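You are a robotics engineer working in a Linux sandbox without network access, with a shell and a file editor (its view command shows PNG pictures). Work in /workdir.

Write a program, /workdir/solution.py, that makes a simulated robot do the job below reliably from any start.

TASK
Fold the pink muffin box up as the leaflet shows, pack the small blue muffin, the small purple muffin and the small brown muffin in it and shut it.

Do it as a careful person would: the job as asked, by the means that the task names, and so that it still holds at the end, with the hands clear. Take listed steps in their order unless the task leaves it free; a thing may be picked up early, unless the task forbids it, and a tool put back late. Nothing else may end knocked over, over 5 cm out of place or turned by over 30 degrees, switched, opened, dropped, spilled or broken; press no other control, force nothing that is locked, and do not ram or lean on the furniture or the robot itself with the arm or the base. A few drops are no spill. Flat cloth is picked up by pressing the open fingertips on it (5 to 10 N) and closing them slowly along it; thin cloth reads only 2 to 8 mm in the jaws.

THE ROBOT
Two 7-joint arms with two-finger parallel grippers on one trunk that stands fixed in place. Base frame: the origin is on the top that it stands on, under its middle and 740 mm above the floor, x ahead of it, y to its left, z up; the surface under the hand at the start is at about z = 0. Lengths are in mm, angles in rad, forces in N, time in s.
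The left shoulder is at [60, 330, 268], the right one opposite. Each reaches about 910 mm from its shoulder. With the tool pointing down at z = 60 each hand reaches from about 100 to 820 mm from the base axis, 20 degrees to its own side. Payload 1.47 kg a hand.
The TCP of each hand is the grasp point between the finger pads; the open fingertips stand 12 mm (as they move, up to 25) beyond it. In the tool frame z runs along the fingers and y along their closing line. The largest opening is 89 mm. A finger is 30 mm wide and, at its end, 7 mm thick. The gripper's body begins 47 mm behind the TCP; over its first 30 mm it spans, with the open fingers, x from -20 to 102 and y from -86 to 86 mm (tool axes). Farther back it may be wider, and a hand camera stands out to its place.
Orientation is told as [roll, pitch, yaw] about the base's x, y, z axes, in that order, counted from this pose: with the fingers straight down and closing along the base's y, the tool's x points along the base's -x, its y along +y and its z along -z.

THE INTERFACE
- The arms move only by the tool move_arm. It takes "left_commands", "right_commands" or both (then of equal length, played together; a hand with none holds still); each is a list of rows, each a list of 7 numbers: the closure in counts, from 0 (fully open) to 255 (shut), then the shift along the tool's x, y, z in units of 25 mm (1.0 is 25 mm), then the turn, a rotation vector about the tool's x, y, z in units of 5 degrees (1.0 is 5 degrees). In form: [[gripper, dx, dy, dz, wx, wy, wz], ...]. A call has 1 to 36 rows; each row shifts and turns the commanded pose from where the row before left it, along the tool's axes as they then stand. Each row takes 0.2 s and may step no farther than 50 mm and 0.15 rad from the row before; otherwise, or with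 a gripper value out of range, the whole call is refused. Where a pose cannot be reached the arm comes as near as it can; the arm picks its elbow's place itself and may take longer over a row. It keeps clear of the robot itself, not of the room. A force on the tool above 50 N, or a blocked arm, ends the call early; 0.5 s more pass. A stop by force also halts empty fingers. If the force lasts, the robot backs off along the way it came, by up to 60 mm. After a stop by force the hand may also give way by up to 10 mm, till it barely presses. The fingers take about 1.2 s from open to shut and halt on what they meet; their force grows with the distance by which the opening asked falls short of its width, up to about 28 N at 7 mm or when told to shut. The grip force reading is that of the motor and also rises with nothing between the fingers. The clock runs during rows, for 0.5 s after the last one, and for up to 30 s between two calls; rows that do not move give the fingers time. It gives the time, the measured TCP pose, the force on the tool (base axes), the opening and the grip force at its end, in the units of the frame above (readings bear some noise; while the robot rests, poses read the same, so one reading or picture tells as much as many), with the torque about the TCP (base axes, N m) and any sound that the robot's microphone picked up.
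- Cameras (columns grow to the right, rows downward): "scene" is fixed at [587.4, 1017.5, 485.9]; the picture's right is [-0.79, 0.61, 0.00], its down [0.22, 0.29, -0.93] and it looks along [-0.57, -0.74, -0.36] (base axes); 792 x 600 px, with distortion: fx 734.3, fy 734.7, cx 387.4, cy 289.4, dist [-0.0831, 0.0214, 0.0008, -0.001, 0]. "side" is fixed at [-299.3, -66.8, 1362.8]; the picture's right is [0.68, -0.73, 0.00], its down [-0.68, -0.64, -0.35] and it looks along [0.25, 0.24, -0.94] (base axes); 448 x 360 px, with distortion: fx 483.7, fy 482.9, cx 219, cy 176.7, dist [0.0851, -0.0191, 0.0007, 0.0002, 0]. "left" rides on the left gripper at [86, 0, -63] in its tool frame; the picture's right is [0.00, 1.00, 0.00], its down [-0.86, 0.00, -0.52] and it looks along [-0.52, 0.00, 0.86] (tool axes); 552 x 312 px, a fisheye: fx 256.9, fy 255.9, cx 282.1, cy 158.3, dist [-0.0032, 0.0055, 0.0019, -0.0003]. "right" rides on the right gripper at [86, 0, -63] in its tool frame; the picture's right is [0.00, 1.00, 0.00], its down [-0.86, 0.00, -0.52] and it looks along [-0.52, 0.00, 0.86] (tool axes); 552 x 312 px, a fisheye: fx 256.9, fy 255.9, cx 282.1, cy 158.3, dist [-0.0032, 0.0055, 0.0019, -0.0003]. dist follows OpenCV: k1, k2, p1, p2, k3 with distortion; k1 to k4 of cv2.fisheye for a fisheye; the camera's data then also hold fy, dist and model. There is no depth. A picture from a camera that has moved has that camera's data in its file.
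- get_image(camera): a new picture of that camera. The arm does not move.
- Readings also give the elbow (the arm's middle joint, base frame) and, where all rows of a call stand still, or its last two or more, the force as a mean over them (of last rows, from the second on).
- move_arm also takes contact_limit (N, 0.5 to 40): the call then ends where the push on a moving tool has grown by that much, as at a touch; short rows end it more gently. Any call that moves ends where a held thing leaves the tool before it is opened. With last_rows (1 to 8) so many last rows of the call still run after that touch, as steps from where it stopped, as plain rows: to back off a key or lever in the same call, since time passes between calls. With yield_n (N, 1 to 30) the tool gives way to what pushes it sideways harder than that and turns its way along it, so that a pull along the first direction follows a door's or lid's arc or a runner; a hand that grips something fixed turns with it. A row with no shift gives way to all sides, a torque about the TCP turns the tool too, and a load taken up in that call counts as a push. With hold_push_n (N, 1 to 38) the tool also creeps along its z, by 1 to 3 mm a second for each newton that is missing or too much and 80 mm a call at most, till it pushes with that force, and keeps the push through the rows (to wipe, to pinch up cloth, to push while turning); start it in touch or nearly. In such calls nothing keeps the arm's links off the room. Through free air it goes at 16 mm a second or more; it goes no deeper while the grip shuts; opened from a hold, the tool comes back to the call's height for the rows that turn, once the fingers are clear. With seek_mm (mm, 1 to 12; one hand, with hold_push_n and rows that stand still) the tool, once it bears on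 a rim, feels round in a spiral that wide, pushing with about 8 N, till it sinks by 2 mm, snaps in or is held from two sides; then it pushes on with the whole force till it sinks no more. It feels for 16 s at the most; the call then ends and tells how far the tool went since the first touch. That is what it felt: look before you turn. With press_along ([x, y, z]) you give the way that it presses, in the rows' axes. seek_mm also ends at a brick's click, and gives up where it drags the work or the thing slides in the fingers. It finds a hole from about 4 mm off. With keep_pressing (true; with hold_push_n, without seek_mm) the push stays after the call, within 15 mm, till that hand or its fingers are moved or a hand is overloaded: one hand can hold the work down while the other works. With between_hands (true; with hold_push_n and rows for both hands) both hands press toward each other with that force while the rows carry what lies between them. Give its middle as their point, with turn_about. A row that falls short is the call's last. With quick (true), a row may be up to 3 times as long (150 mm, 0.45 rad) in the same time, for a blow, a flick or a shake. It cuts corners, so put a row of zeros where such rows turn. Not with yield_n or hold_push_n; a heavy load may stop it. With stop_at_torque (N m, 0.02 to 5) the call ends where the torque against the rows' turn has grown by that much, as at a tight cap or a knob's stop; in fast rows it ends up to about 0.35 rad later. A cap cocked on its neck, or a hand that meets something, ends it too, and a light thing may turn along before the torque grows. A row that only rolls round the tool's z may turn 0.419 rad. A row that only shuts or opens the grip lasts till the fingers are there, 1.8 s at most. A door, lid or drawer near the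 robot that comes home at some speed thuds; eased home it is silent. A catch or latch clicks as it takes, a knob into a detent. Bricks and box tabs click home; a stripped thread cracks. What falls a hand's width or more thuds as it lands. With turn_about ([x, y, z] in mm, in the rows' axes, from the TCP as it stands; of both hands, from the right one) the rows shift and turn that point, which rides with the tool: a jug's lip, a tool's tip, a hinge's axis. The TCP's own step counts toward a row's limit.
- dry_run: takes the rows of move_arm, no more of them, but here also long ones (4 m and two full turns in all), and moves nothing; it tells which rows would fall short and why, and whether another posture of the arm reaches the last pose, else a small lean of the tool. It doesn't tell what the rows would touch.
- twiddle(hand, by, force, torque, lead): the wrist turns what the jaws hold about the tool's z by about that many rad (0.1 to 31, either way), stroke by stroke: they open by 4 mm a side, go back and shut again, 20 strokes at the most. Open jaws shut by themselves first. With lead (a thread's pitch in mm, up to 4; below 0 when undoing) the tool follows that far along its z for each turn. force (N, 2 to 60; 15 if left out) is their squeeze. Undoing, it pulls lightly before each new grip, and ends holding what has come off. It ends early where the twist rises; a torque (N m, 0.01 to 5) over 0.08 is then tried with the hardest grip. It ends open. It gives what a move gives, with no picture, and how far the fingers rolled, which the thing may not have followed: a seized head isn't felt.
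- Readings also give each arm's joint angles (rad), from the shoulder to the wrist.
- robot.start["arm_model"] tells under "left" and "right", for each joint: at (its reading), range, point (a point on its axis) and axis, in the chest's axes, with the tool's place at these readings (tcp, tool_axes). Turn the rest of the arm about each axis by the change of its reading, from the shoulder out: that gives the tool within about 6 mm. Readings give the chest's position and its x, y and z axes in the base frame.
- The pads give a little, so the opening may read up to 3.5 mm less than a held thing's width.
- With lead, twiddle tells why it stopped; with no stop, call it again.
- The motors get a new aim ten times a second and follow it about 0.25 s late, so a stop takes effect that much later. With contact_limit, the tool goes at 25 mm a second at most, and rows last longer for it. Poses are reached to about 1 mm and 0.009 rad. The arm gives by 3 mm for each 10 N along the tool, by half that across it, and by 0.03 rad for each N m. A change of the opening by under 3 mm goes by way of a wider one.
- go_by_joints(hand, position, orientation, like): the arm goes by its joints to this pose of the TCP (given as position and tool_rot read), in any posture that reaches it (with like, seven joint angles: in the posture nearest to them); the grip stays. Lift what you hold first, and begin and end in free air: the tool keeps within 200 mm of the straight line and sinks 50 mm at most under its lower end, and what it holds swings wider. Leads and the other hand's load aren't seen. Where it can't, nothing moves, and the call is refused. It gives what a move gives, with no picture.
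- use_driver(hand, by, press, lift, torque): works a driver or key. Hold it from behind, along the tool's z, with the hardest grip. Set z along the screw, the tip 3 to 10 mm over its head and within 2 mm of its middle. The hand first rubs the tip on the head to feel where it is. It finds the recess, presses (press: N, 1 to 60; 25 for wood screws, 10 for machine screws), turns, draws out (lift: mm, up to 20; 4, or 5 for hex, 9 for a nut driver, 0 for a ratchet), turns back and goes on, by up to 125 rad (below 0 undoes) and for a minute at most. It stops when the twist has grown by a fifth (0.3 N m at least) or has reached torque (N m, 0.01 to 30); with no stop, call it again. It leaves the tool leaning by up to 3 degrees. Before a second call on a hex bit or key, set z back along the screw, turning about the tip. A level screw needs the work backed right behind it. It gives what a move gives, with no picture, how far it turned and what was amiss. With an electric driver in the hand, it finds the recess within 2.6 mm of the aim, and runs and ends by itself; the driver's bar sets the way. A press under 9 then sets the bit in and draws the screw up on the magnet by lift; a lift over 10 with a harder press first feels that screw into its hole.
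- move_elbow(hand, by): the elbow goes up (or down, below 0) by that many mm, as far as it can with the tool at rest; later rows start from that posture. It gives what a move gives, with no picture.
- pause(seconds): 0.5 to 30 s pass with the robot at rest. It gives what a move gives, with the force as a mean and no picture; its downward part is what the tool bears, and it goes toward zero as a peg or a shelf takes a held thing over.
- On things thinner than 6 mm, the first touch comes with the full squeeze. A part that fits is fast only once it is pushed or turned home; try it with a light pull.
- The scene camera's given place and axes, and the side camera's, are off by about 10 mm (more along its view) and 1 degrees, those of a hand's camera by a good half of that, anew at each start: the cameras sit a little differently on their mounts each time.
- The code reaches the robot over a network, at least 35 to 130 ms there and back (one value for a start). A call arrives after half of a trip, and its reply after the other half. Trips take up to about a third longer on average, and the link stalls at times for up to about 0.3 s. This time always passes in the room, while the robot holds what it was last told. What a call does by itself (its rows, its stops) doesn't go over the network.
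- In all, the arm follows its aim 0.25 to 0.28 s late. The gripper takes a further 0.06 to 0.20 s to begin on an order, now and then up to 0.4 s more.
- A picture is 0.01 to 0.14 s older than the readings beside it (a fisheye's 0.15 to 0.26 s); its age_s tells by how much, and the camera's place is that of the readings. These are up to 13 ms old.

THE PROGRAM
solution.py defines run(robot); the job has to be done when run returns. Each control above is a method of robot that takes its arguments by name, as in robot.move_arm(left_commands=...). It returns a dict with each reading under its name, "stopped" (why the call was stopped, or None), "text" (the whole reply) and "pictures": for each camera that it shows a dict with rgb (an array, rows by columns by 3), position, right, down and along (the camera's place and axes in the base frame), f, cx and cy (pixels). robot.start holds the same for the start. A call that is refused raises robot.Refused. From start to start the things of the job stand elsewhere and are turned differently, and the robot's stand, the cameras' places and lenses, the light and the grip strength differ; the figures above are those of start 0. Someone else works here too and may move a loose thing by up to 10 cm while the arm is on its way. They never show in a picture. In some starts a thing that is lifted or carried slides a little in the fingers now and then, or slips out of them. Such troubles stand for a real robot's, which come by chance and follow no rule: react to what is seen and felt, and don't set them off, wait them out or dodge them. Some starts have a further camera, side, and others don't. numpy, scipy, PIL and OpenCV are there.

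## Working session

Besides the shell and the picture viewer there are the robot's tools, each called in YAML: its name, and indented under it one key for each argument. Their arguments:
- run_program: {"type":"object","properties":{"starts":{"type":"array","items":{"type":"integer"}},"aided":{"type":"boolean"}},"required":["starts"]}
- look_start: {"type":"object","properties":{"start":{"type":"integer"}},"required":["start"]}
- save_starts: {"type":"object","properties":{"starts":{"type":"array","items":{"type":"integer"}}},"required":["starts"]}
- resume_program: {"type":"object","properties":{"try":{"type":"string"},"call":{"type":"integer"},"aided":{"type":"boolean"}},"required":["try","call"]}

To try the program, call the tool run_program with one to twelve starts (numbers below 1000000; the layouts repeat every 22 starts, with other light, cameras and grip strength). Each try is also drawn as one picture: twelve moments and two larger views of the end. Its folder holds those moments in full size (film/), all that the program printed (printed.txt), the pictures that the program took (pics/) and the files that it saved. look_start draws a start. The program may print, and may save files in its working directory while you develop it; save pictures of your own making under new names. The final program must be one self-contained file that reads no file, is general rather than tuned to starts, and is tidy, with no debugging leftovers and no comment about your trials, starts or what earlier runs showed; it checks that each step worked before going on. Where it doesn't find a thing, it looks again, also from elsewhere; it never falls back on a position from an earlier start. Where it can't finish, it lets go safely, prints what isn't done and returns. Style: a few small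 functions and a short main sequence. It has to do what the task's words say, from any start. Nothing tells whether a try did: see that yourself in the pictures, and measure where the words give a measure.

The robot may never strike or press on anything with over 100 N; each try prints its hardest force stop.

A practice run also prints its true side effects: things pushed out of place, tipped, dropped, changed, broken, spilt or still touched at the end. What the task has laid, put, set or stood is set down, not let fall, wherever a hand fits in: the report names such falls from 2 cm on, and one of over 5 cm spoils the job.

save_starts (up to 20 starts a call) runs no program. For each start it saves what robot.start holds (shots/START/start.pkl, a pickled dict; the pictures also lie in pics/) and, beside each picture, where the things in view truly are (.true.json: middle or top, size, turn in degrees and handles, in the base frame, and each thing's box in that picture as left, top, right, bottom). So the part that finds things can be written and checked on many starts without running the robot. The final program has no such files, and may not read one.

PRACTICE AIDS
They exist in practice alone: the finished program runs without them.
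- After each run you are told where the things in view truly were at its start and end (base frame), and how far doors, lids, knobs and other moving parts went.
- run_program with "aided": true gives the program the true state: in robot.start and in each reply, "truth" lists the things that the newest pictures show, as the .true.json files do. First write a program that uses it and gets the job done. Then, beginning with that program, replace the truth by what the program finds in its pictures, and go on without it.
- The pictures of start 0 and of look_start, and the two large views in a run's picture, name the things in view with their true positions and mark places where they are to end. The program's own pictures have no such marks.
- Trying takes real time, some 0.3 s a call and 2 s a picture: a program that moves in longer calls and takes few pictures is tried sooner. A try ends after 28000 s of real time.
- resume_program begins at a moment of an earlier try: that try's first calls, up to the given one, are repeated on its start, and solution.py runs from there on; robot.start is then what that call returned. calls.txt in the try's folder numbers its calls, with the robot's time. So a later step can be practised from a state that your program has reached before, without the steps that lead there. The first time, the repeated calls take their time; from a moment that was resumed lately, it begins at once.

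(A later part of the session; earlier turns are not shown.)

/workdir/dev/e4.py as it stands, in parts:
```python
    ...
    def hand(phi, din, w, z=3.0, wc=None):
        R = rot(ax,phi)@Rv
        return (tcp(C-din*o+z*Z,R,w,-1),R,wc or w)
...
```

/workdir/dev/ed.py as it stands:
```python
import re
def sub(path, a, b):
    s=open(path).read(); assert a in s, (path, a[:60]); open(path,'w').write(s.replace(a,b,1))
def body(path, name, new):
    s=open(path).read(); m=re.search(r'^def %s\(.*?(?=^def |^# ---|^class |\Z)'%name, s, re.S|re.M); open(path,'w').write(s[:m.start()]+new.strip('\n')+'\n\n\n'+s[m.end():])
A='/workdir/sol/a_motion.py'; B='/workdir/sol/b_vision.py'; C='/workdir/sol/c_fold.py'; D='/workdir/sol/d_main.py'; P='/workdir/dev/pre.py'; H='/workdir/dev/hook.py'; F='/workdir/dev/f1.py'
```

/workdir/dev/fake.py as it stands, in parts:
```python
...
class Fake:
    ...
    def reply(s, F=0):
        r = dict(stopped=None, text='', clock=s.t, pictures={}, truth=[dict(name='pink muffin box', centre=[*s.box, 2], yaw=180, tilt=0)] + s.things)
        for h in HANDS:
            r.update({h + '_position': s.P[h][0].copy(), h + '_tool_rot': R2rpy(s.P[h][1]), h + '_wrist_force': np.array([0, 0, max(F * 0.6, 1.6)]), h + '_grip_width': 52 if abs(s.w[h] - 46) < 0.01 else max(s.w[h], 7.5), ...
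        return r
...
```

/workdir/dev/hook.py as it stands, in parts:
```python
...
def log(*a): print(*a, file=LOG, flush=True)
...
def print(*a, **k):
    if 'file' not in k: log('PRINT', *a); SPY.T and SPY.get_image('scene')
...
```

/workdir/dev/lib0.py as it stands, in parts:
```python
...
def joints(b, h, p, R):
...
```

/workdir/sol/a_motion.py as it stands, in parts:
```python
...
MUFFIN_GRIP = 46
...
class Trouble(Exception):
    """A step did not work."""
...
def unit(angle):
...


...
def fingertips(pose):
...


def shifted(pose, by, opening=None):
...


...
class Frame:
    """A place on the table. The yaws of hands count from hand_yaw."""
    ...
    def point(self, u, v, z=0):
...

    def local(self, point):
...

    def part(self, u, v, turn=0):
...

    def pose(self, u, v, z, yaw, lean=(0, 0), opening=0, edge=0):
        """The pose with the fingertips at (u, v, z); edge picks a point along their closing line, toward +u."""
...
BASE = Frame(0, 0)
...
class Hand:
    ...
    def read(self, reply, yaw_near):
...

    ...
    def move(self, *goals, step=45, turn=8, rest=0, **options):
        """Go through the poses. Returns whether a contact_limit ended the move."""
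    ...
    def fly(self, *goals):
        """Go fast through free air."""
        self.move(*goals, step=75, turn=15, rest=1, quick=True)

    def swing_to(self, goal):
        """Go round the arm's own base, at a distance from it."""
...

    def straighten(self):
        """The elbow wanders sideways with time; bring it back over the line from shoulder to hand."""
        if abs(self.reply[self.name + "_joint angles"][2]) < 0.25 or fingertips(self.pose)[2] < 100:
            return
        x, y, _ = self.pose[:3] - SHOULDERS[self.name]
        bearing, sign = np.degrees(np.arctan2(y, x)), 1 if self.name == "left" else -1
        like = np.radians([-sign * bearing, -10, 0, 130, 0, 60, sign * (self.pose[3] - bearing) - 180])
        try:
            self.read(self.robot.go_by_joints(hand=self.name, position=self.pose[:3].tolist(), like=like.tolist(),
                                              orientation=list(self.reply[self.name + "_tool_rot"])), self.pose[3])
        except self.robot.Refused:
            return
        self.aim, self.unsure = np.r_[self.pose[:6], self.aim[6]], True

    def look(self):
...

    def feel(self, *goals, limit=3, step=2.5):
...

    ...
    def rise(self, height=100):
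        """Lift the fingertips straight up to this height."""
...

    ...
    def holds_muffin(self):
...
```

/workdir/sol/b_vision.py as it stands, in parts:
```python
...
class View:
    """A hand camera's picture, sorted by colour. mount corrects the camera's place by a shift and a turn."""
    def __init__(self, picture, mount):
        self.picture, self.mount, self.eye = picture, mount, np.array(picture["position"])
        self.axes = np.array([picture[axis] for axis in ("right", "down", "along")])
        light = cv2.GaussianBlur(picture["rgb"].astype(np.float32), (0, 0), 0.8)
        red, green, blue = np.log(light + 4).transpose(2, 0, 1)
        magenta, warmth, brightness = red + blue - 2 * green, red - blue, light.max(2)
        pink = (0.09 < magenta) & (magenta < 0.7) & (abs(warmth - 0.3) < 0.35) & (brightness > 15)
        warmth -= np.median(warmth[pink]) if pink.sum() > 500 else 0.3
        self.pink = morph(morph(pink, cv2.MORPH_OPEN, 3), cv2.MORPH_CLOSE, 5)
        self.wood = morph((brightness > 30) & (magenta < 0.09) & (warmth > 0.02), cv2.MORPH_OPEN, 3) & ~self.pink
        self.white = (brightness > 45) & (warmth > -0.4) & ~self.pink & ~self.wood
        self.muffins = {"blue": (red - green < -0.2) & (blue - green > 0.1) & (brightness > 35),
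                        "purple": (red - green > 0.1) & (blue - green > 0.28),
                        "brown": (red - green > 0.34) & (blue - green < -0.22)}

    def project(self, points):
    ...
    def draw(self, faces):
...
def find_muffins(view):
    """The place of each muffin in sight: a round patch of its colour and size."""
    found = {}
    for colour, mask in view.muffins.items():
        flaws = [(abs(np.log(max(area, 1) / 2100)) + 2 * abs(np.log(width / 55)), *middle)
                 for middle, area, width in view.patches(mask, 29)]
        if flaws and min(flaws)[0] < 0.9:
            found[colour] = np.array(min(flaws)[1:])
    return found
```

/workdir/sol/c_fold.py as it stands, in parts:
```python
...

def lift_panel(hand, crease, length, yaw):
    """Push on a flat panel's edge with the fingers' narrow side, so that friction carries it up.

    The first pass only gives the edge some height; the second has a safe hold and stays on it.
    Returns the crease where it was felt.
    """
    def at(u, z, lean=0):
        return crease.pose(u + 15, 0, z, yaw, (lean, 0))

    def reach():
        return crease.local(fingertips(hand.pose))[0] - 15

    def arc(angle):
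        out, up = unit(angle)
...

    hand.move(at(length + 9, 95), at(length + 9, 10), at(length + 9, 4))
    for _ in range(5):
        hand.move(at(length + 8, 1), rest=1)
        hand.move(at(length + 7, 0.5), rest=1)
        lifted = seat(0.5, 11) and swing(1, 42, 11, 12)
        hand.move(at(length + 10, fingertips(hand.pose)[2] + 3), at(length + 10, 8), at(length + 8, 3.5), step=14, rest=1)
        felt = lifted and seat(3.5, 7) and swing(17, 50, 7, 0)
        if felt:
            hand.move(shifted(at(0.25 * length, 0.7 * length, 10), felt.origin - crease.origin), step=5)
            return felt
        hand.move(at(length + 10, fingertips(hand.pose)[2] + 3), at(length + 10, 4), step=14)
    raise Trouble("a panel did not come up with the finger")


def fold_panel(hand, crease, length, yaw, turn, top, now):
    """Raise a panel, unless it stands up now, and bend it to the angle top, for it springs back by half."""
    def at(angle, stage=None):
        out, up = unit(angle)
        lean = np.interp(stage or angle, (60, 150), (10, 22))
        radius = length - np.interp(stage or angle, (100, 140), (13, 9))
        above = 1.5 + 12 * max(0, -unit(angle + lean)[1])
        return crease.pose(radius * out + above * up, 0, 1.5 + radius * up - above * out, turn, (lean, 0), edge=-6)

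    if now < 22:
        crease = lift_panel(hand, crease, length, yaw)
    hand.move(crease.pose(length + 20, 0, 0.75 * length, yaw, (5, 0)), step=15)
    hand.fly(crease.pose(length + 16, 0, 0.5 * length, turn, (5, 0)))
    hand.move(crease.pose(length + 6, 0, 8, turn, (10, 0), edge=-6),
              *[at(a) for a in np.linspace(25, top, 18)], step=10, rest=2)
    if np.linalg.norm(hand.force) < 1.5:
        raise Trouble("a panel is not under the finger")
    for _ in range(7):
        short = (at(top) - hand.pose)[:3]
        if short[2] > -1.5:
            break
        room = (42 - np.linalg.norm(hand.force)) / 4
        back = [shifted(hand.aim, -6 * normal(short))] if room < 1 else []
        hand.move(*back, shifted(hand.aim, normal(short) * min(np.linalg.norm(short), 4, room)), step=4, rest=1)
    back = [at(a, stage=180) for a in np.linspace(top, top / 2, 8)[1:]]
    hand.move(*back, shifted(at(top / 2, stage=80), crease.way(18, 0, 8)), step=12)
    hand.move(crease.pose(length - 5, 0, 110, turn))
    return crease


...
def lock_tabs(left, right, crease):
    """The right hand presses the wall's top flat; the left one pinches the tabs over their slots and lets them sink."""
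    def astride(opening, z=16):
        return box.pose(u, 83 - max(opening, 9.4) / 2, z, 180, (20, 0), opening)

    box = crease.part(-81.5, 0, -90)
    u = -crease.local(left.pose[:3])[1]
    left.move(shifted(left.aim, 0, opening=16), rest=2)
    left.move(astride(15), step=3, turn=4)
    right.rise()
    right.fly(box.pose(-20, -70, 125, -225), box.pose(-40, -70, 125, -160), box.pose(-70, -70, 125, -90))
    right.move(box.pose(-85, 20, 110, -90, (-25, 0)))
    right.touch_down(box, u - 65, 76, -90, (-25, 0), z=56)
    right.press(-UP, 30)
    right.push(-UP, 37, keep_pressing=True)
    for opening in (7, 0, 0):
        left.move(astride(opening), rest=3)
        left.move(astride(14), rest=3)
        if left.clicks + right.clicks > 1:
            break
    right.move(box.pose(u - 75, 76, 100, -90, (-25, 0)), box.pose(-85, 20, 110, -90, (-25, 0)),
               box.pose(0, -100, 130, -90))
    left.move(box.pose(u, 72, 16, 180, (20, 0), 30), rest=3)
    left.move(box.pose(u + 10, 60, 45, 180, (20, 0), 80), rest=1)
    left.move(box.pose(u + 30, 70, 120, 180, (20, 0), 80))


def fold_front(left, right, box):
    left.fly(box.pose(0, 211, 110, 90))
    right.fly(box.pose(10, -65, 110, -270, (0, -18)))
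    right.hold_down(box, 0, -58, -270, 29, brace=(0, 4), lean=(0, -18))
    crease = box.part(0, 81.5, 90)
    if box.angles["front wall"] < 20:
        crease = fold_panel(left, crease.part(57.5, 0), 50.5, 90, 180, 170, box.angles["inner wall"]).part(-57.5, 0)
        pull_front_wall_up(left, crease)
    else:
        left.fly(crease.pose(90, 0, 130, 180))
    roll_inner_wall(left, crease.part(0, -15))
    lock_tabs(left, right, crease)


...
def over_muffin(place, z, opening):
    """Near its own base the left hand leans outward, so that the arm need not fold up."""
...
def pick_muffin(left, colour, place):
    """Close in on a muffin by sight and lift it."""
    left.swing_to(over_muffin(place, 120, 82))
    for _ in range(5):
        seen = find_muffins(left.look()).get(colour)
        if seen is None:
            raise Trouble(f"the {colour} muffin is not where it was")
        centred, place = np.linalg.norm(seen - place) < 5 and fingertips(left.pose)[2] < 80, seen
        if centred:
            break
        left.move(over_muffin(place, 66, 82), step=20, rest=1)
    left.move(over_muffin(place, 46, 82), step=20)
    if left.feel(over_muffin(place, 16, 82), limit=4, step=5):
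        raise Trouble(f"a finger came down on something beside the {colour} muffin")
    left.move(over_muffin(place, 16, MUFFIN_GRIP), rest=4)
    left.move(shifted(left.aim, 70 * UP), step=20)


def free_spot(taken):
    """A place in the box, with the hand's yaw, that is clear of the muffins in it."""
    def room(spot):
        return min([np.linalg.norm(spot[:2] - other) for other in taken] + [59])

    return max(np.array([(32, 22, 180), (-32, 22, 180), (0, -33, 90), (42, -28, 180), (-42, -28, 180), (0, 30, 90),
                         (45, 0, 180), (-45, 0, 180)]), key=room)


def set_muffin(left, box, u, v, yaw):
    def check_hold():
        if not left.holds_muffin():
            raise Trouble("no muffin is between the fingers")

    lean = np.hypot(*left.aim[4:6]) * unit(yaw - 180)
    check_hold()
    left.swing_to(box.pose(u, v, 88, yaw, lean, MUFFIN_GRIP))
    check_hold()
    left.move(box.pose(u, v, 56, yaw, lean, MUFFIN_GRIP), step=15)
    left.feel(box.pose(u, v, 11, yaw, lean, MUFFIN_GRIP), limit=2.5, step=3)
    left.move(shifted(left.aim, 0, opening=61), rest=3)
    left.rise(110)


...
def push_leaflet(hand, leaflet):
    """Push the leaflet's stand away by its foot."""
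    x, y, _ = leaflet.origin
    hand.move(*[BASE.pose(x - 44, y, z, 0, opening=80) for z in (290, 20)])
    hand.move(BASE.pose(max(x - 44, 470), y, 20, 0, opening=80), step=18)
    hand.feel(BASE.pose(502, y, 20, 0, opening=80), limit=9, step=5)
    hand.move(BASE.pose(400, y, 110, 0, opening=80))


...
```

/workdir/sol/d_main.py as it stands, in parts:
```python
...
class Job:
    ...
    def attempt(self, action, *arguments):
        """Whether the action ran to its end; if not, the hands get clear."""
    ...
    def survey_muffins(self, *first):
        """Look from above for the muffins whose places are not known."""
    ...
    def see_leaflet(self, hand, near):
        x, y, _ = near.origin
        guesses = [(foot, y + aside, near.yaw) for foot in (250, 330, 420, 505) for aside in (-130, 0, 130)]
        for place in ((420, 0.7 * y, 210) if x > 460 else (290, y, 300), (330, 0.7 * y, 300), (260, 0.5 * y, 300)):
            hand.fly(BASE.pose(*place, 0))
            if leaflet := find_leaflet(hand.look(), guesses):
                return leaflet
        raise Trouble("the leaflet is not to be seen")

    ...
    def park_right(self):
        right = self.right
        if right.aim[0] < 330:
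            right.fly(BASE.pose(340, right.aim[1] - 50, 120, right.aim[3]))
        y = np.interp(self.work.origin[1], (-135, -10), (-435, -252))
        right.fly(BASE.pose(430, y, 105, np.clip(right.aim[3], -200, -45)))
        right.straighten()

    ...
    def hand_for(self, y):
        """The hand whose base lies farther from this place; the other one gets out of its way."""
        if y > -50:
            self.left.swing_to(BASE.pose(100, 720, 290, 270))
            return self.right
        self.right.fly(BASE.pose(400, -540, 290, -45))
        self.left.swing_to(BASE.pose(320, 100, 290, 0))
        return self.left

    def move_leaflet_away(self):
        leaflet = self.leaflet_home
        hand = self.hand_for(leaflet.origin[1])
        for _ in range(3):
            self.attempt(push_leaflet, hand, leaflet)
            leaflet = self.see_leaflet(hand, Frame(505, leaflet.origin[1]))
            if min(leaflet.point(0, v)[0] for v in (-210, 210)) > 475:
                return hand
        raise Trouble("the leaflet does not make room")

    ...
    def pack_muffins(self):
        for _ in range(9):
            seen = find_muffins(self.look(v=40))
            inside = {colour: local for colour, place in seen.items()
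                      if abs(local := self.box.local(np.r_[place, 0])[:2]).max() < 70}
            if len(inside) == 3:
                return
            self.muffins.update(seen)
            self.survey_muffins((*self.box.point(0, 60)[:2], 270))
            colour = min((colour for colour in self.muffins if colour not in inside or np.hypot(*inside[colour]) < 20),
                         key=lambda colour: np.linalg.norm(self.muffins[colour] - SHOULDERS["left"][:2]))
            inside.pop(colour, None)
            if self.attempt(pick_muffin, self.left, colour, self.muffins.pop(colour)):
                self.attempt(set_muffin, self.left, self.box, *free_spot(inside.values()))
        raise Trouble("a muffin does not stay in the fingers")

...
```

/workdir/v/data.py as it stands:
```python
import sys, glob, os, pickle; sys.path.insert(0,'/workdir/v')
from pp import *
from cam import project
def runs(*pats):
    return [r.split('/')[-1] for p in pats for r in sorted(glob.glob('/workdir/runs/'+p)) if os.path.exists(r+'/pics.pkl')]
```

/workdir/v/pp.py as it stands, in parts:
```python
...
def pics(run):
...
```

```bash
cd /workdir && python3 - <<'E'
import sys; sys.path.insert(0,'dev')
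from ed import *
# inner wall: keep the fold in the outer of its two creases
sub(C,'def lift_panel(hand, crease, length, yaw):','def lift_panel(hand, crease, length, yaw, twin):')
sub(C,'''    Returns the crease where it was felt.
''','''    Of twin creases the outer one takes the fold only while the panel is pushed toward it.
    Returns the crease where it was felt.
''')
sub(C,'''        if felt:
            hand.move(shifted(at(0.25 * length, 0.7 * length, 10), felt.origin - crease.origin), step=5)
            return felt
''','''        if felt:
            onward = ([shifted(hand.aim, 0.94 * arc(angle) - arc(32)) for angle in range(32, 73, 4)] if twin
                      else [shifted(at(0.25 * length, 0.7 * length, 10), felt.origin - crease.origin)])
            hand.move(*onward, step=5)
            return felt
''')
sub(C,'def fold_panel(hand, crease, length, yaw, turn, top, now):','def fold_panel(hand, crease, length, yaw, turn, top, now, twin=False):')
sub(C,'crease = lift_panel(hand, crease, length, yaw)','crease = lift_panel(hand, crease, length, yaw, twin)')
sub(C,'''        crease = fold_panel(left, crease.part(57.5, 0), 50.5, 90, 180, 170, box.angles["inner wall"]).part(-57.5, 0)
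''','''        felt = fold_panel(left, crease.part(57.5, 0), 50.5, 90, 180, 170, box.angles["inner wall"], twin=True)
        crease = felt.part(-57.5, 0)
''')
sub(C,'for opening in (7, 0, 0):','for opening in (7, 0, 0, 0, 0, 0):')
# posture
sub(A,'''        """Go fast through free air."""
''','''        """Go fast through free air."""
        self.straighten(beyond=60)
''')
sub(A,'def straighten(self):','def straighten(self, beyond=14):')
sub(A,'''        if abs(self.reply[self.name + "_joint angles"][2]) < 0.25 or fingertips(self.pose)[2] < 100:
''','''        joints = np.degrees(self.reply[self.name + "_joint angles"])
        if (abs(joints[2]) < beyond and joints[5] > 0) or fingertips(self.pose)[2] < 100:
''')
sub(D,'''        right = self.right
        if right.aim[0] < 330:''','''        right = self.right
        right.straighten()
        if right.aim[0] < 330:''')
# leaflet
sub(C,'''    hand.move(*[BASE.pose(x - 44, y, z, 0, opening=80) for z in (290, 20)])
''','''    hand.move(*[BASE.pose(*leaflet.point(-44, min(0, 140 - y), z), 0, opening=80) for z in (150, 30)],
              BASE.pose(x - 44, y, 20, 0, opening=80))
''')
sub(D,'''            self.left.swing_to(BASE.pose(100, 720, 290, 270))
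''','''            self.left.swing_to(BASE.pose(70, 720, 290, 270))
            self.left.straighten()
''')
sub(D,'''            self.attempt(push_leaflet, hand, leaflet)
            leaflet = self.see_leaflet(hand, Frame(505, leaflet.origin[1]))
''','''            if self.attempt(push_leaflet, hand, leaflet):
                leaflet = Frame(505, leaflet.origin[1])
            leaflet = self.see_leaflet(hand, leaflet)
''')
sub(D,'(290, y, 300), (330, 0.7 * y, 300), (260, 0.5 * y, 300)','(290, 0.7 * y, 300), (340, 0.7 * y, 300), (260, 0.4 * y, 300)')
# muffins
sub(B,'''        self.muffins = {"blue": (red - green < -0.2) & (blue - green > 0.1) & (brightness > 35),
                        "purple": (red - green > 0.1) & (blue - green > 0.28),
                        "brown": (red - green > 0.34) & (blue - green < -0.22)}
''','''        redder, bluer = (hue - np.median(hue[self.wood]) for hue in (red - green, blue - green))
        self.muffins = {"blue": (redder < -0.22) & (bluer - redder > 0.8) & (brightness > 35),
                        "purple": (redder > -0.05) & (bluer > 0.66),
                        "brown": (redder > 0.16) & (bluer < 0.16)}
''')
sub(B,'min(flaws)[0] < 0.9','min(flaws)[0] < 1.1')
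sub(C,'''    if left.feel(over_muffin(place, 16, 82), limit=4, step=5):
''','''    if left.feel(over_muffin(place, 16, 82), limit=4, step=5) and fingertips(left.pose)[2] > 21:
''')
body(C,'free_spot','''
def free_spots(taken):
    """Places in the box, each with the hand's yaw; those clear of the muffins in it come first."""
    def crowding(spot):
        return -min([np.linalg.norm(spot[:2] - other) for other in taken] + [59])

    return sorted(np.array([(32, 22, 180), (-32, 22, 180), (0, -33, 90), (42, -28, 180), (-42, -28, 180), (0, 30, 90),
                            (45, 0, 180), (-45, 0, 180)]), key=crowding)
''')
body(C,'set_muffin','''
def set_muffin(left, box, spots):
    """Lower the muffin at one spot after another, until it reaches the floor."""
    def check_hold():
        if not left.holds_muffin():
            raise Trouble("no muffin is between the fingers")

    tilt = np.hypot(*left.aim[4:6])
    for u, v, yaw in spots:
        high, rim, low = (box.pose(u, v, z, yaw, tilt * unit(yaw - 180), MUFFIN_GRIP) for z in (88, 56, 11))
        check_hold()
        left.swing_to(high)
        check_hold()
        left.move(rim, step=15)
        left.feel(low, limit=2.5, step=3)
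        if fingertips(left.pose)[2] < 34:
            left.move(shifted(left.aim, 0, opening=61), rest=3)
            left.rise(110)
            return
        left.move(high, step=15)
    raise Trouble("the muffin finds no room in the box")
''')
sub(D,'''            seen = find_muffins(self.look(v=40))
            inside = {colour: local for colour, place in seen.items()
                      if abs(local := self.box.local(np.r_[place, 0])[:2]).max() < 70}
            if len(inside) == 3:
                return
            self.muffins.update(seen)
            self.survey_muffins((*self.box.point(0, 60)[:2], 270))
''','''            self.muffins.update(find_muffins(self.look(v=40)))
            self.survey_muffins((*self.box.point(0, 60)[:2], 270))
            inside = {colour: spot for colour, place in self.muffins.items()
                      if abs(spot := self.box.local(np.r_[place, 0])[:2]).max() < 70}
            if len(inside) == 3:
                return
''')
sub(D,'*free_spot(inside.values()))','free_spots(inside.values()))')
E
dev/mk; cat v/test3.py
```

```text
exec(open('/workdir/v/lib.py').read())
M=pickle.load(open('/workdir/v/mounts.pkl','rb'))
for r in runs(*sys.argv[1].split(',')):
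    if r not in M: continue
    for p in pics(r):
        if p['tag'] in sys.argv[2].split(',') and p['camera']=='left':
            v=View(p['pic'],M[r]); f=find_muffins(v); o=''
            for c in('blue','purple','brown'):
                t=np.array(p['T']['small %s muffin'%c]['centre']); d=np.linalg.norm(t[:2]-p['read']['left_position'][:2])
                o+=' %s%s %-14s'%(c[:2],'*' if d<20 else ' ',(f[c]-t[:2]) if c in f else '-')
            print(r,p['tag'],o)
```

```bash
cd /workdir && cat > v/test4.py <<'E'
exec(open('/workdir/v/lib.py').read())
from multiprocessing import Pool
def one(r):
    out=[];E=[]
    for p in pics(r):
        if p['tag'] not in('pack_muffins','pick_muffin','muffin','muffins','survey_muffins'): continue
        v=View(p['pic'],np.zeros(6)); f=find_muffins(v)
        light=cv2.GaussianBlur(p['pic']['rgb'].astype(np.float32),(0,0),0.8); R,G,B=np.log(light+4).transpose(2,0,1)
        w=np.median((B-G)[v.wood])
        if not -0.46<w<-0.3 or v.wood.mean()<0.1: out.append('%s #%d wood %.2f %.2f'%(r,p['n'],w,v.wood.mean()))
        for c in('blue','purple','brown'):
            t=p['T'].get('small %s muffin'%c)
            if not t: continue
            t=np.array(t['centre']); a=np.linspace(0,6.28,20); m=v.draw([np.c_[t[0]+22*np.cos(a),t[1]+22*np.sin(a),a*0+t[2]+10]])
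            if c in f:
                e=f[c]-t[:2]
                if abs(e).max()>18: out.append('%s #%d %s %s off %s'%(r,p['n'],p['tag'],c,e))
                elif p['tag']=='pick_muffin' and np.linalg.norm(t[:2]-p['read']['left_position'][:2])<25: E.append(e)
            elif m.sum()>100 and (light.max(2)[m]>45).mean()>0.85 and not m[[0,-1]].any(): out.append('%s #%d %s %s missed %.2f'%(r,p['n'],p['tag'],c,v.muffins[c][m].mean()))
    return out,E
with Pool(6) as P: R=P.map(one,runs(*sys.argv[1:]))
for o,_ in R:
    for l in o: print(l)
E=np.array([e for _,x in R for e in x]); print(len(E),E.mean(0),E.std(0),abs(E).max(0))
E
python3 v/test4.py '052*' '054*' '055*'
```

```text
052_start12 #406 muffin brown off [-5.7 18.3]
052_start6 #368 muffin brown off [-20.   14.6]
052_start6 #378 muffin blue missed 0.13
052_start6 #388 muffin blue off [-4.3 25.7]
052_start6 #388 muffin purple missed 0.25
052_start9 #362 muffin blue missed 0.18
052_start9 #372 muffin blue missed 0.35
052_start9 #372 muffin purple missed 0.38
054_start0 #377 pick_muffin purple missed 0.33
055_start23 #378 pick_muffin brown missed 0.00
055_start23 #395 pick_muffin brown missed 0.00
055_start24 #379 pick_muffin brown missed 0.10
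055_start24 #381 pick_muffin brown missed 0.00
055_start24 #396 pick_muffin brown missed 0.00
055_start26 #405 pick_muffin brown missed 0.14
055_start26 #407 pick_muffin brown missed 0.00
055_start26 #422 pick_muffin purple missed 0.06
055_start26 #422 pick_muffin brown missed 0.00
055_start26 #424 pick_muffin brown missed 0.00
055_start28 #389 pick_muffin blue missed 0.46
055_start28 #391 pick_muffin blue missed 0.00
055_start28 #406 pick_muffin purple off [  3.5 -70.4]
055_start28 #408 pick_muffin blue missed 0.00
055_start28 #408 pick_muffin purple missed 0.97
055_start28 #434 survey_muffins blue missed 0.00
055_start28 #438 survey_muffins purple off [  5.  -27.1]
055_start28 #446 survey_muffins purple off [ 16.4 -51.4]
055_start35 #349 pick_muffin brown missed 1.00
055_start35 #365 pick_muffin blue missed 0.31
055_start35 #367 pick_muffin blue missed 0.00
055_start35 #383 pick_muffin blue missed 0.37
055_start35 #383 pick_muffin purple missed 0.41
055_start35 #385 pick_muffin blue missed 0.00
055_start35 #385 pick_muffin purple missed 0.00
055_start37 #5 survey_muffins blue off [23.1 20.2]
055_start37 #5 survey_muffins purple off [20.4 15.7]
055_start37 #388 pack_muffins blue off [28.1 -6.5]
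055_start37 #388 pack_muffins purple off [ 24.3 -10.3]
055_start37 #388 pack_muffins brown off [ 22.8 -15.6]
055_start37 #390 pick_muffin blue off [19.1  3.6]
055_start37 #392 pick_muffin blue off [22.4  6. ]
055_start37 #392 pick_muffin purple off [18.4 -3.7]
055_start37 #404 pack_muffins blue off [28.  -6.1]
055_start37 #404 pack_muffins brown off [ 22.3 -15. ]
055_start37 #406 pick_muffin blue off [24.  15.8]
055_start37 #408 pick_muffin blue off [27.7 22.1]
055_start37 #408 pick_muffin brown off [19.2  2.2]
055_start37 #420 pack_muffins blue off [29.3 -7. ]
055_start37 #420 pack_muffins purple off [18.8  3.2]
055_start37 #420 pack_muffins brown off [28.3 -1.4]
055_start37 #424 pick_muffin blue off [18.3 -5.2]
055_start37 #436 pack_muffins blue off [22.1  3.5]
055_start37 #436 pack_muffins brown off [27.1 -1.9]
055_start38 #5 survey_muffins blue off [-9.6 18.7]
055_start38 #374 pack_muffins brown off [ 14.3 -18.3]
055_start38 #376 wood -0.19 0.78
055_start38 #376 pick_muffin blue missed 0.34
055_start38 #376 pick_muffin purple missed 0.38
055_start38 #378 wood -0.23 0.80
055_start38 #378 pick_muffin blue missed 0.49
055_start38 #378 pick_muffin purple missed 0.42
055_start38 #392 pick_muffin purple missed 0.57
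055_start38 #394 pick_muffin purple missed 0.77
64 [-0.5  0.6] [5.5 3.1] [16.9  6.6]
```

```bash
cd /workdir && cat > /tmp/m2.py <<'E'
exec(open('/workdir/v/lib.py').read())
ims=[]
for a in sys.argv[1:]:
    r,n=a.split(':'); p={p['n']:p for p in pics(r)}[int(n)]; v=View(p['pic'],np.zeros(6)); im=np.clip(v.picture['rgb']*1.5,0,255).astype(np.uint8); m=np.zeros_like(im)
    m[v.wood]=(60,90,40); m[v.pink]=(150,90,110); m[v.white]=(170,170,170)
    for c,col in(('blue',(0,100,255)),('purple',(255,0,255)),('brown',(255,140,0))): m[v.muffins[c]]=col
    ims.append(np.hstack([im,m]))
cv2.imwrite('/workdir/v/a.png',np.vstack(ims)[...,::-1])
E
python3 /tmp/m2.py 055_start38:376 055_start38:374 055_start35:349
```

```text
(no output)
```

View /workdir/v/a.png

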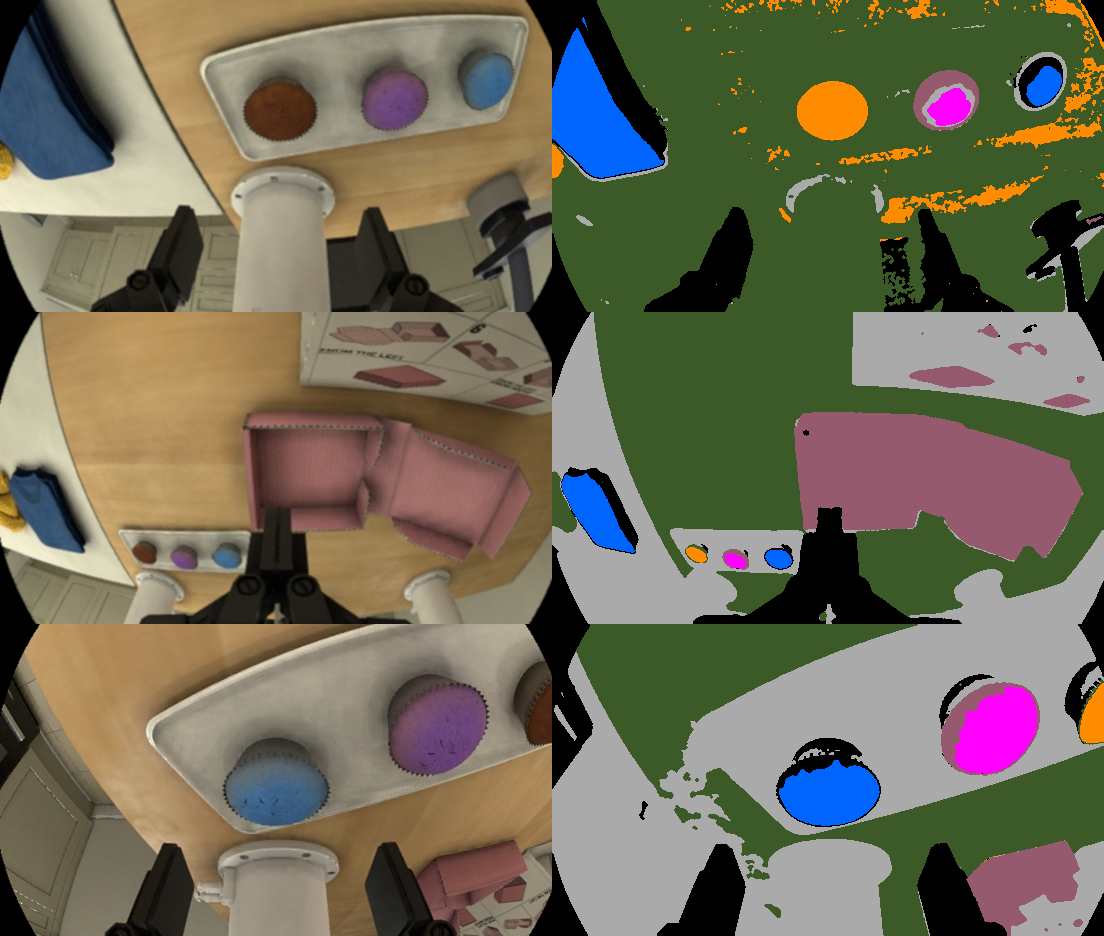

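```bash
cd /workdir && python3 - <<'E'
import sys; sys.path.insert(0,'dev')
from ed import *
sub(B,'''        redder, bluer = (hue - np.median(hue[self.wood]) for hue in (red - green, blue - green))
''','''        table = (abs(red - green - 0.17) < 0.17) & (abs(blue - green + 0.42) < 0.18) & (brightness > 45)
        redder, bluer = (hue - np.median(hue[table]) for hue in (red - green, blue - green))
''')
E
dev/mk; sed -i 's/w=np.median((B-G)\[v.wood\])/tb=(abs(R-G-0.17)<0.17)\&(abs(B-G+0.42)<0.18)\&(light.max(2)>45); w=np.median((B-G)[tb])/; s/v.wood.mean()/tb.mean()/g' v/test4.py; python3 v/test4.py '052*' '054*' '055*' | grep -v "start37\|missed 0.[0-4]"
```

```text
052_start12 #406 muffin brown off [-5.7 18.6]
052_start6 #368 muffin brown off [-20.   14.6]
052_start6 #388 muffin blue off [-4.3 25.7]
055_start28 #406 pick_muffin purple off [  3.5 -70.5]
055_start28 #408 pick_muffin purple missed 0.95
055_start28 #438 survey_muffins purple off [  5.1 -27.2]
055_start28 #446 survey_muffins purple off [ 16.4 -51.4]
055_start35 #349 pick_muffin brown missed 1.00
055_start38 #374 pack_muffins brown off [ 14.2 -18.6]
055_start38 #376 pick_muffin blue off [-7.1 18.8]
055_start38 #378 pick_muffin blue off [-2.7 24.1]
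055_start38 #394 pick_muffin purple missed 0.77
65 [-0.6  0.7] [5.5 3.2] [16.9  6.6]
```

run_program:
  starts: [47,51,53,46,50,52,32,33,36,39,40,41]
  aided: true

```text
start 47: the program ran to its end; ended at 940 s after 499 calls; force stops 0; side effects: none; picture: runs/056_start47/film.png
truly, at the start (base frame, mm): pink muffin box middle [74.0, -149.0, 2.0], turned 174.0 degrees; small blue muffin middle [98.0, 196.0, 21.0], turned 83.0 degrees; pink muffin box inside top [74.0, -151.0, 3.0], turned 174.0 degrees; small purple muffin middle [186.0, 193.0, 21.0], turned 153.0 degrees; small brown muffin middle [273.0, 174.0, 21.0], turned -137.0 degrees; box leaflet middle [336.0, -176.0, 133.0], turned -89.0 degrees; long platter middle [186.0, 189.0, 6.0], turned -97.0 degrees; pink muffin box left side middle [176.0, -159.0, 2.0], turned to -0.0 degrees (shut 90.0, open 0.0); pink muffin box left front ear middle [187.0, -53.0, 2.0], turned to -0.0 degrees (shut 90.0, open 0.0); pink muffin box left back ear middle [165.0, -266.0, 2.0], turned to 0.0 degrees (shut 90.0, open 0.0); folded blue t-shirt middle [242.0, 571.0, 31.0], turned -89.0 degrees; pink muffin box front wall middle [85.0, -42.0, 2.0], turned to -0.0 degrees (shut 90.0, open 0.0)
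truly, at the end (base frame, mm): pink muffin box middle [154.0, -45.0, 2.0], turned 177.0 degrees; small blue muffin middle [181.0, -24.0, 20.0], turned 161.0 degrees; pink muffin box inside top [154.0, -47.0, 3.0], turned 177.0 degrees; small purple muffin middle [121.0, -18.0, 20.0], turned -164.0 degrees; small brown muffin middle [152.0, -75.0, 20.0], turned 150.0 degrees; box leaflet middle [604.0, -177.0, 133.0], turned -90.0 degrees; pink muffin box left lid wing middle [226.0, -52.0, 31.0], turned to 88.0 degrees (shut 90.0, open 0.0); pink muffin box left side middle [230.0, -49.0, 27.0], turned to 89.9 degrees (shut 90.0, open 0.0); pink muffin box left back ear middle [198.0, -126.0, 27.0], turned to 90.0 degrees (shut 90.0, open 0.0); long platter middle [186.0, 189.0, 6.0], turned -97.0 degrees; folded blue t-shirt middle [242.0, 571.0, 31.0], turned -89.0 degrees; pink muffin box lid middle [154.0, -51.0, 51.0], turned to 93.1 degrees (shut 90.0, open 0.0); pink muffin box back wall middle [150.0, -127.0, 27.0], turned to 88.4 degrees (shut 90.0, open 0.0); folded navy t-shirt middle [245.0, 575.0, 10.0], turned -91.0 degrees; pink muffin box left front ear middle [205.0, 31.0, 27.0], turned to 89.6 degrees (shut 90.0, open 0.0); pink muffin box wall top middle [158.0, 33.0, 53.0], turned to 86.9 degrees (shut 90.0, open 0.0)
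truly, parts that move: pink muffin box left side turns from 90 (shut) to 0 (open) degrees: -0 at the start, -0 to 160.6 on the way, 89.9 at the end; pink muffin box left front ear turns from 90 (shut) to 0 (open) degrees: -0 at the start, -76.8 to 169.1 on the way, 89.6 at the end; pink muffin box left back ear turns from 90 (shut) to 0 (open) degrees: 0 at the start, -76.8 to 169.3 on the way, 90 at the end; pink muffin box front wall turns from 90 (shut) to 0 (open) degrees: -0 at the start, -0.1 to 90.5 on the way, 89.4 at the end; pink muffin box wall top turns from 90 (shut) to 0 (open) degrees: -0 at the start, -0.3 to 89.8 on the way, 86.9 at the end; pink muffin box inner wall turns from 90 (shut) to 0 (open) degrees: 0 at the start, -0.3 to 154.4 on the way, 92.3 at the end; pink muffin box back wall turns from 90 (shut) to 0 (open) degrees: -0 at the start, -2 to 90.5 on the way, 88.4 at the end; pink muffin box left lid wing turns from 90 (shut) to 0 (open) degrees: 0 at the start, 0 to 167.4 on the way, 88 at the end
Stopped: the leaflet does not come back to its place. Not done: put leaflet back

start 51: the program ran to its end; ended at 599 s after 304 calls; force stops 0; side effects: none; picture: runs/056_start51/film.png
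truly, at the start (base frame, mm): pink muffin box middle [161.0, -194.0, 2.0], turned 180.0 degrees; small blue muffin middle [365.0, 224.0, 21.0], turned -65.0 degrees; pink muffin box inside top [161.0, -195.0, 3.0], turned 180.0 degrees; small purple muffin middle [289.0, 179.0, 21.0], turned 5.0 degrees; small brown muffin middle [205.0, 150.0, 21.0], turned 75.0 degrees; box leaflet middle [403.0, -168.0, 133.0], turned -93.0 degrees; long platter middle [287.0, 183.0, 6.0], turned 115.0 degrees; pink muffin box left side middle [263.0, -194.0, 2.0], turned to -0.0 degrees (shut 90.0, open 0.0); pink muffin box left front ear middle [263.0, -86.0, 2.0], turned to -0.0 degrees (shut 90.0, open 0.0); pink muffin box left back ear middle [263.0, -300.0, 2.0], turned to 0.0 degrees (shut 90.0, open 0.0); pink muffin box left lid wing middle [252.0, -406.0, 2.0], turned to 0.0 degrees (shut 90.0, open 0.0); folded blue t-shirt middle [292.0, 571.0, 31.0], turned -89.0 degrees
truly, at the end (base frame, mm): pink muffin box middle [333.0, -133.0, 2.0], turned -179.0 degrees; small blue muffin middle [365.0, 224.0, 21.0], turned -65.0 degrees; pink muffin box inside top [333.0, -135.0, 3.0], turned -179.0 degrees; small purple muffin middle [289.0, 179.0, 21.0], turned 5.0 degrees; small brown muffin middle [205.0, 150.0, 21.0], turned 75.0 degrees; pink muffin box lid flap middle [340.0, -440.0, 2.0], turned to 0.0 degrees (shut 90.0, open 0.0); pink muffin box left lid wing middle [429.0, -344.0, 2.0], turned to 0.2 degrees (shut 90.0, open 0.0); pink muffin box lid middle [338.0, -342.0, 2.0], turned to -0.2 degrees (shut 90.0, open 0.0); pink muffin box left side middle [410.0, -131.0, 27.0], turned to 90.1 degrees (shut 90.0, open 0.0); pink muffin box inner wall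 middle [332.0, -49.0, 53.0], turned to 34.0 degrees (shut 90.0, open 0.0); pink muffin box left back ear middle [383.0, -210.0, 27.0], turned to 90.0 degrees (shut 90.0, open 0.0); pink muffin box left front ear middle [379.0, -53.0, 27.0], turned to 89.1 degrees (shut 90.0, open 0.0); box leaflet middle [604.0, -164.0, 133.0], turned -90.0 degrees; pink muffin box wall top middle [331.0, -23.0, 44.0], turned to 78.9 degrees (shut 90.0, open 0.0); pink muffin box right lid wing middle [246.0, -347.0, 2.0], turned to 0.1 degrees (shut 90.0, open 0.0); pink muffin box front wall middle [331.0, -36.0, 22.0], turned to 52.1 degrees (shut 90.0, open 0.0)
truly, parts that move: pink muffin box left side turns from 90 (shut) to 0 (open) degrees: -0 at the start, -0 to 161 on the way, 90.1 at the end; pink muffin box left front ear turns from 90 (shut) to 0 (open) degrees: -0 at the start, -78.4 to 169.2 on the way, 89.1 at the end; pink muffin box left back ear turns from 90 (shut) to 0 (open) degrees: 0 at the start, -78.4 to 169.5 on the way, 90 at the end; pink muffin box left lid wing turns from 90 (shut) to 0 (open) degrees: 0 at the start, 0 to 0.2 on the way, 0.2 at the end; pink muffin box front wall turns from 90 (shut) to 0 (open) degrees: -0 at the start, -0.1 to 90.1 on the way, 52.1 at the end; pink muffin box back wall turns from 90 (shut) to 0 (open) degrees: -0 at the start, -0.2 to 3.1 on the way, 0.1 at the end; pink muffin box wall top turns from 90 (shut) to 0 (open) degrees: -0 at the start, -0.3 to 156.6 on the way, 78.9 at the end; pink muffin box inner wall turns from 90 (shut) to 0 (open) degrees: 0 at the start, -1.2 to 63.4 on the way, 34 at the end
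Again: the inner wall did not go down
Again: the inner wall did not go down
Again: the inner wall did not go down
Again: the inner wall did not go down
Stopped: these creases do not stay folded: front wall, wall top, inner wall, far side, near side. Not done: fold front, fold lid flaps, raise back wall, pack muffins, shut lid, put leaflet back

start 53: the program ran to its end; ended at 893 s after 449 calls; force stops 0; side effects: none; picture: runs/056_start53/film.png
truly, at the start (base frame, mm): pink muffin box middle [138.0, 141.0, 2.0], turned 174.0 degrees; small blue muffin middle [51.0, 567.0, 21.0], turned 79.0 degrees; pink muffin box inside top [138.0, 139.0, 3.0], turned 174.0 degrees; small purple muffin middle [139.0, 557.0, 21.0], turned 149.0 degrees; small brown muffin middle [224.0, 533.0, 21.0], turned -141.0 degrees; box leaflet middle [416.0, 230.0, 133.0], turned -96.0 degrees; long platter middle [138.0, 554.0, 6.0], turned -101.0 degrees; folded blue t-shirt middle [292.0, 871.0, 31.0], turned -89.0 degrees; pink muffin box left back ear middle [228.0, 24.0, 2.0], turned to 0.0 degrees (shut 90.0, open 0.0); pink muffin box left side middle [239.0, 130.0, 2.0], turned to -0.0 degrees (shut 90.0, open 0.0); folded navy t-shirt middle [295.0, 875.0, 10.0], turned -91.0 degrees; pink muffin box left lid wing middle [206.0, -80.0, 2.0], turned to 0.0 degrees (shut 90.0, open 0.0); pink muffin box left front ear middle [251.0, 237.0, 2.0], turned to -0.0 degrees (shut 90.0, open 0.0)
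truly, at the end (base frame, mm): pink muffin box middle [210.0, 194.0, 2.0], turned -180.0 degrees; small blue muffin middle [240.0, 218.0, 20.0], turned -13.0 degrees; pink muffin box inside top [210.0, 192.0, 3.0], turned -180.0 degrees; small purple muffin middle [176.0, 220.0, 20.0], turned 79.0 degrees; small brown muffin middle [212.0, 167.0, 20.0], turned 79.0 degrees; box leaflet middle [425.0, 216.0, 133.0], turned -96.0 degrees; pink muffin box lid middle [210.0, 187.0, 51.0], turned to 93.7 degrees (shut 90.0, open 0.0); pink muffin box left lid wing middle [282.0, 190.0, 31.0], turned to 91.6 degrees (shut 90.0, open 0.0); pink muffin box left side middle [287.0, 194.0, 27.0], turned to 89.9 degrees (shut 90.0, open 0.0); pink muffin box left back ear middle [258.0, 115.0, 27.0], turned to 89.5 degrees (shut 90.0, open 0.0); pink muffin box wall top middle [210.0, 272.0, 53.0], turned to 86.5 degrees (shut 90.0, open 0.0); pink muffin box back wall middle [210.0, 111.0, 27.0], turned to 87.6 degrees (shut 90.0, open 0.0); pink muffin box left front ear middle [257.0, 272.0, 27.0], turned to 89.6 degrees (shut 90.0, open 0.0); pink muffin box lid flap middle [210.0, 264.0, 28.0], turned to 86.1 degrees (shut 90.0, open 0.0); pink muffin box right back ear middle [162.0, 115.0, 27.0], turned to 89.4 degrees (shut 90.0, open 0.0); pink muffin box inner wall middle [210.0, 268.0, 28.0], turned to 92.7 degrees (shut 90.0, open 0.0)
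truly, parts that move: pink muffin box left back ear turns from 90 (shut) to 0 (open) degrees: 0 at the start, -72.6 to 170.5 on the way, 89.5 at the end; pink muffin box left side turns from 90 (shut) to 0 (open) degrees: -0 at the start, -0 to 159.5 on the way, 89.9 at the end; pink muffin box left lid wing turns from 90 (shut) to 0 (open) degrees: 0 at the start, 0 to 172 on the way, 91.6 at the end; pink muffin box left front ear turns from 90 (shut) to 0 (open) degrees: -0 at the start, -72.6 to 170.1 on the way, 89.6 at the end; pink muffin box inner wall turns from 90 (shut) to 0 (open) degrees: 0 at the start, -0.6 to 154.2 on the way, 92.7 at the end; pink muffin box wall top turns from 90 (shut) to 0 (open) degrees: -0 at the start, -0.3 to 88.9 on the way, 86.5 at the end; pink muffin box front wall turns from 90 (shut) to 0 (open) degrees: -0 at the start, -0.2 to 90.6 on the way, 89.4 at the end; pink muffin box back wall turns from 90 (shut) to 0 (open) degrees: -0 at the start, -2.3 to 90.5 on the way, 87.6 at the end
The box is folded, packed and shut.

start 46: the program ran to its end; ended at 575 s after 294 calls; force stops 0; side effects: none; picture: runs/056_start46/film.png
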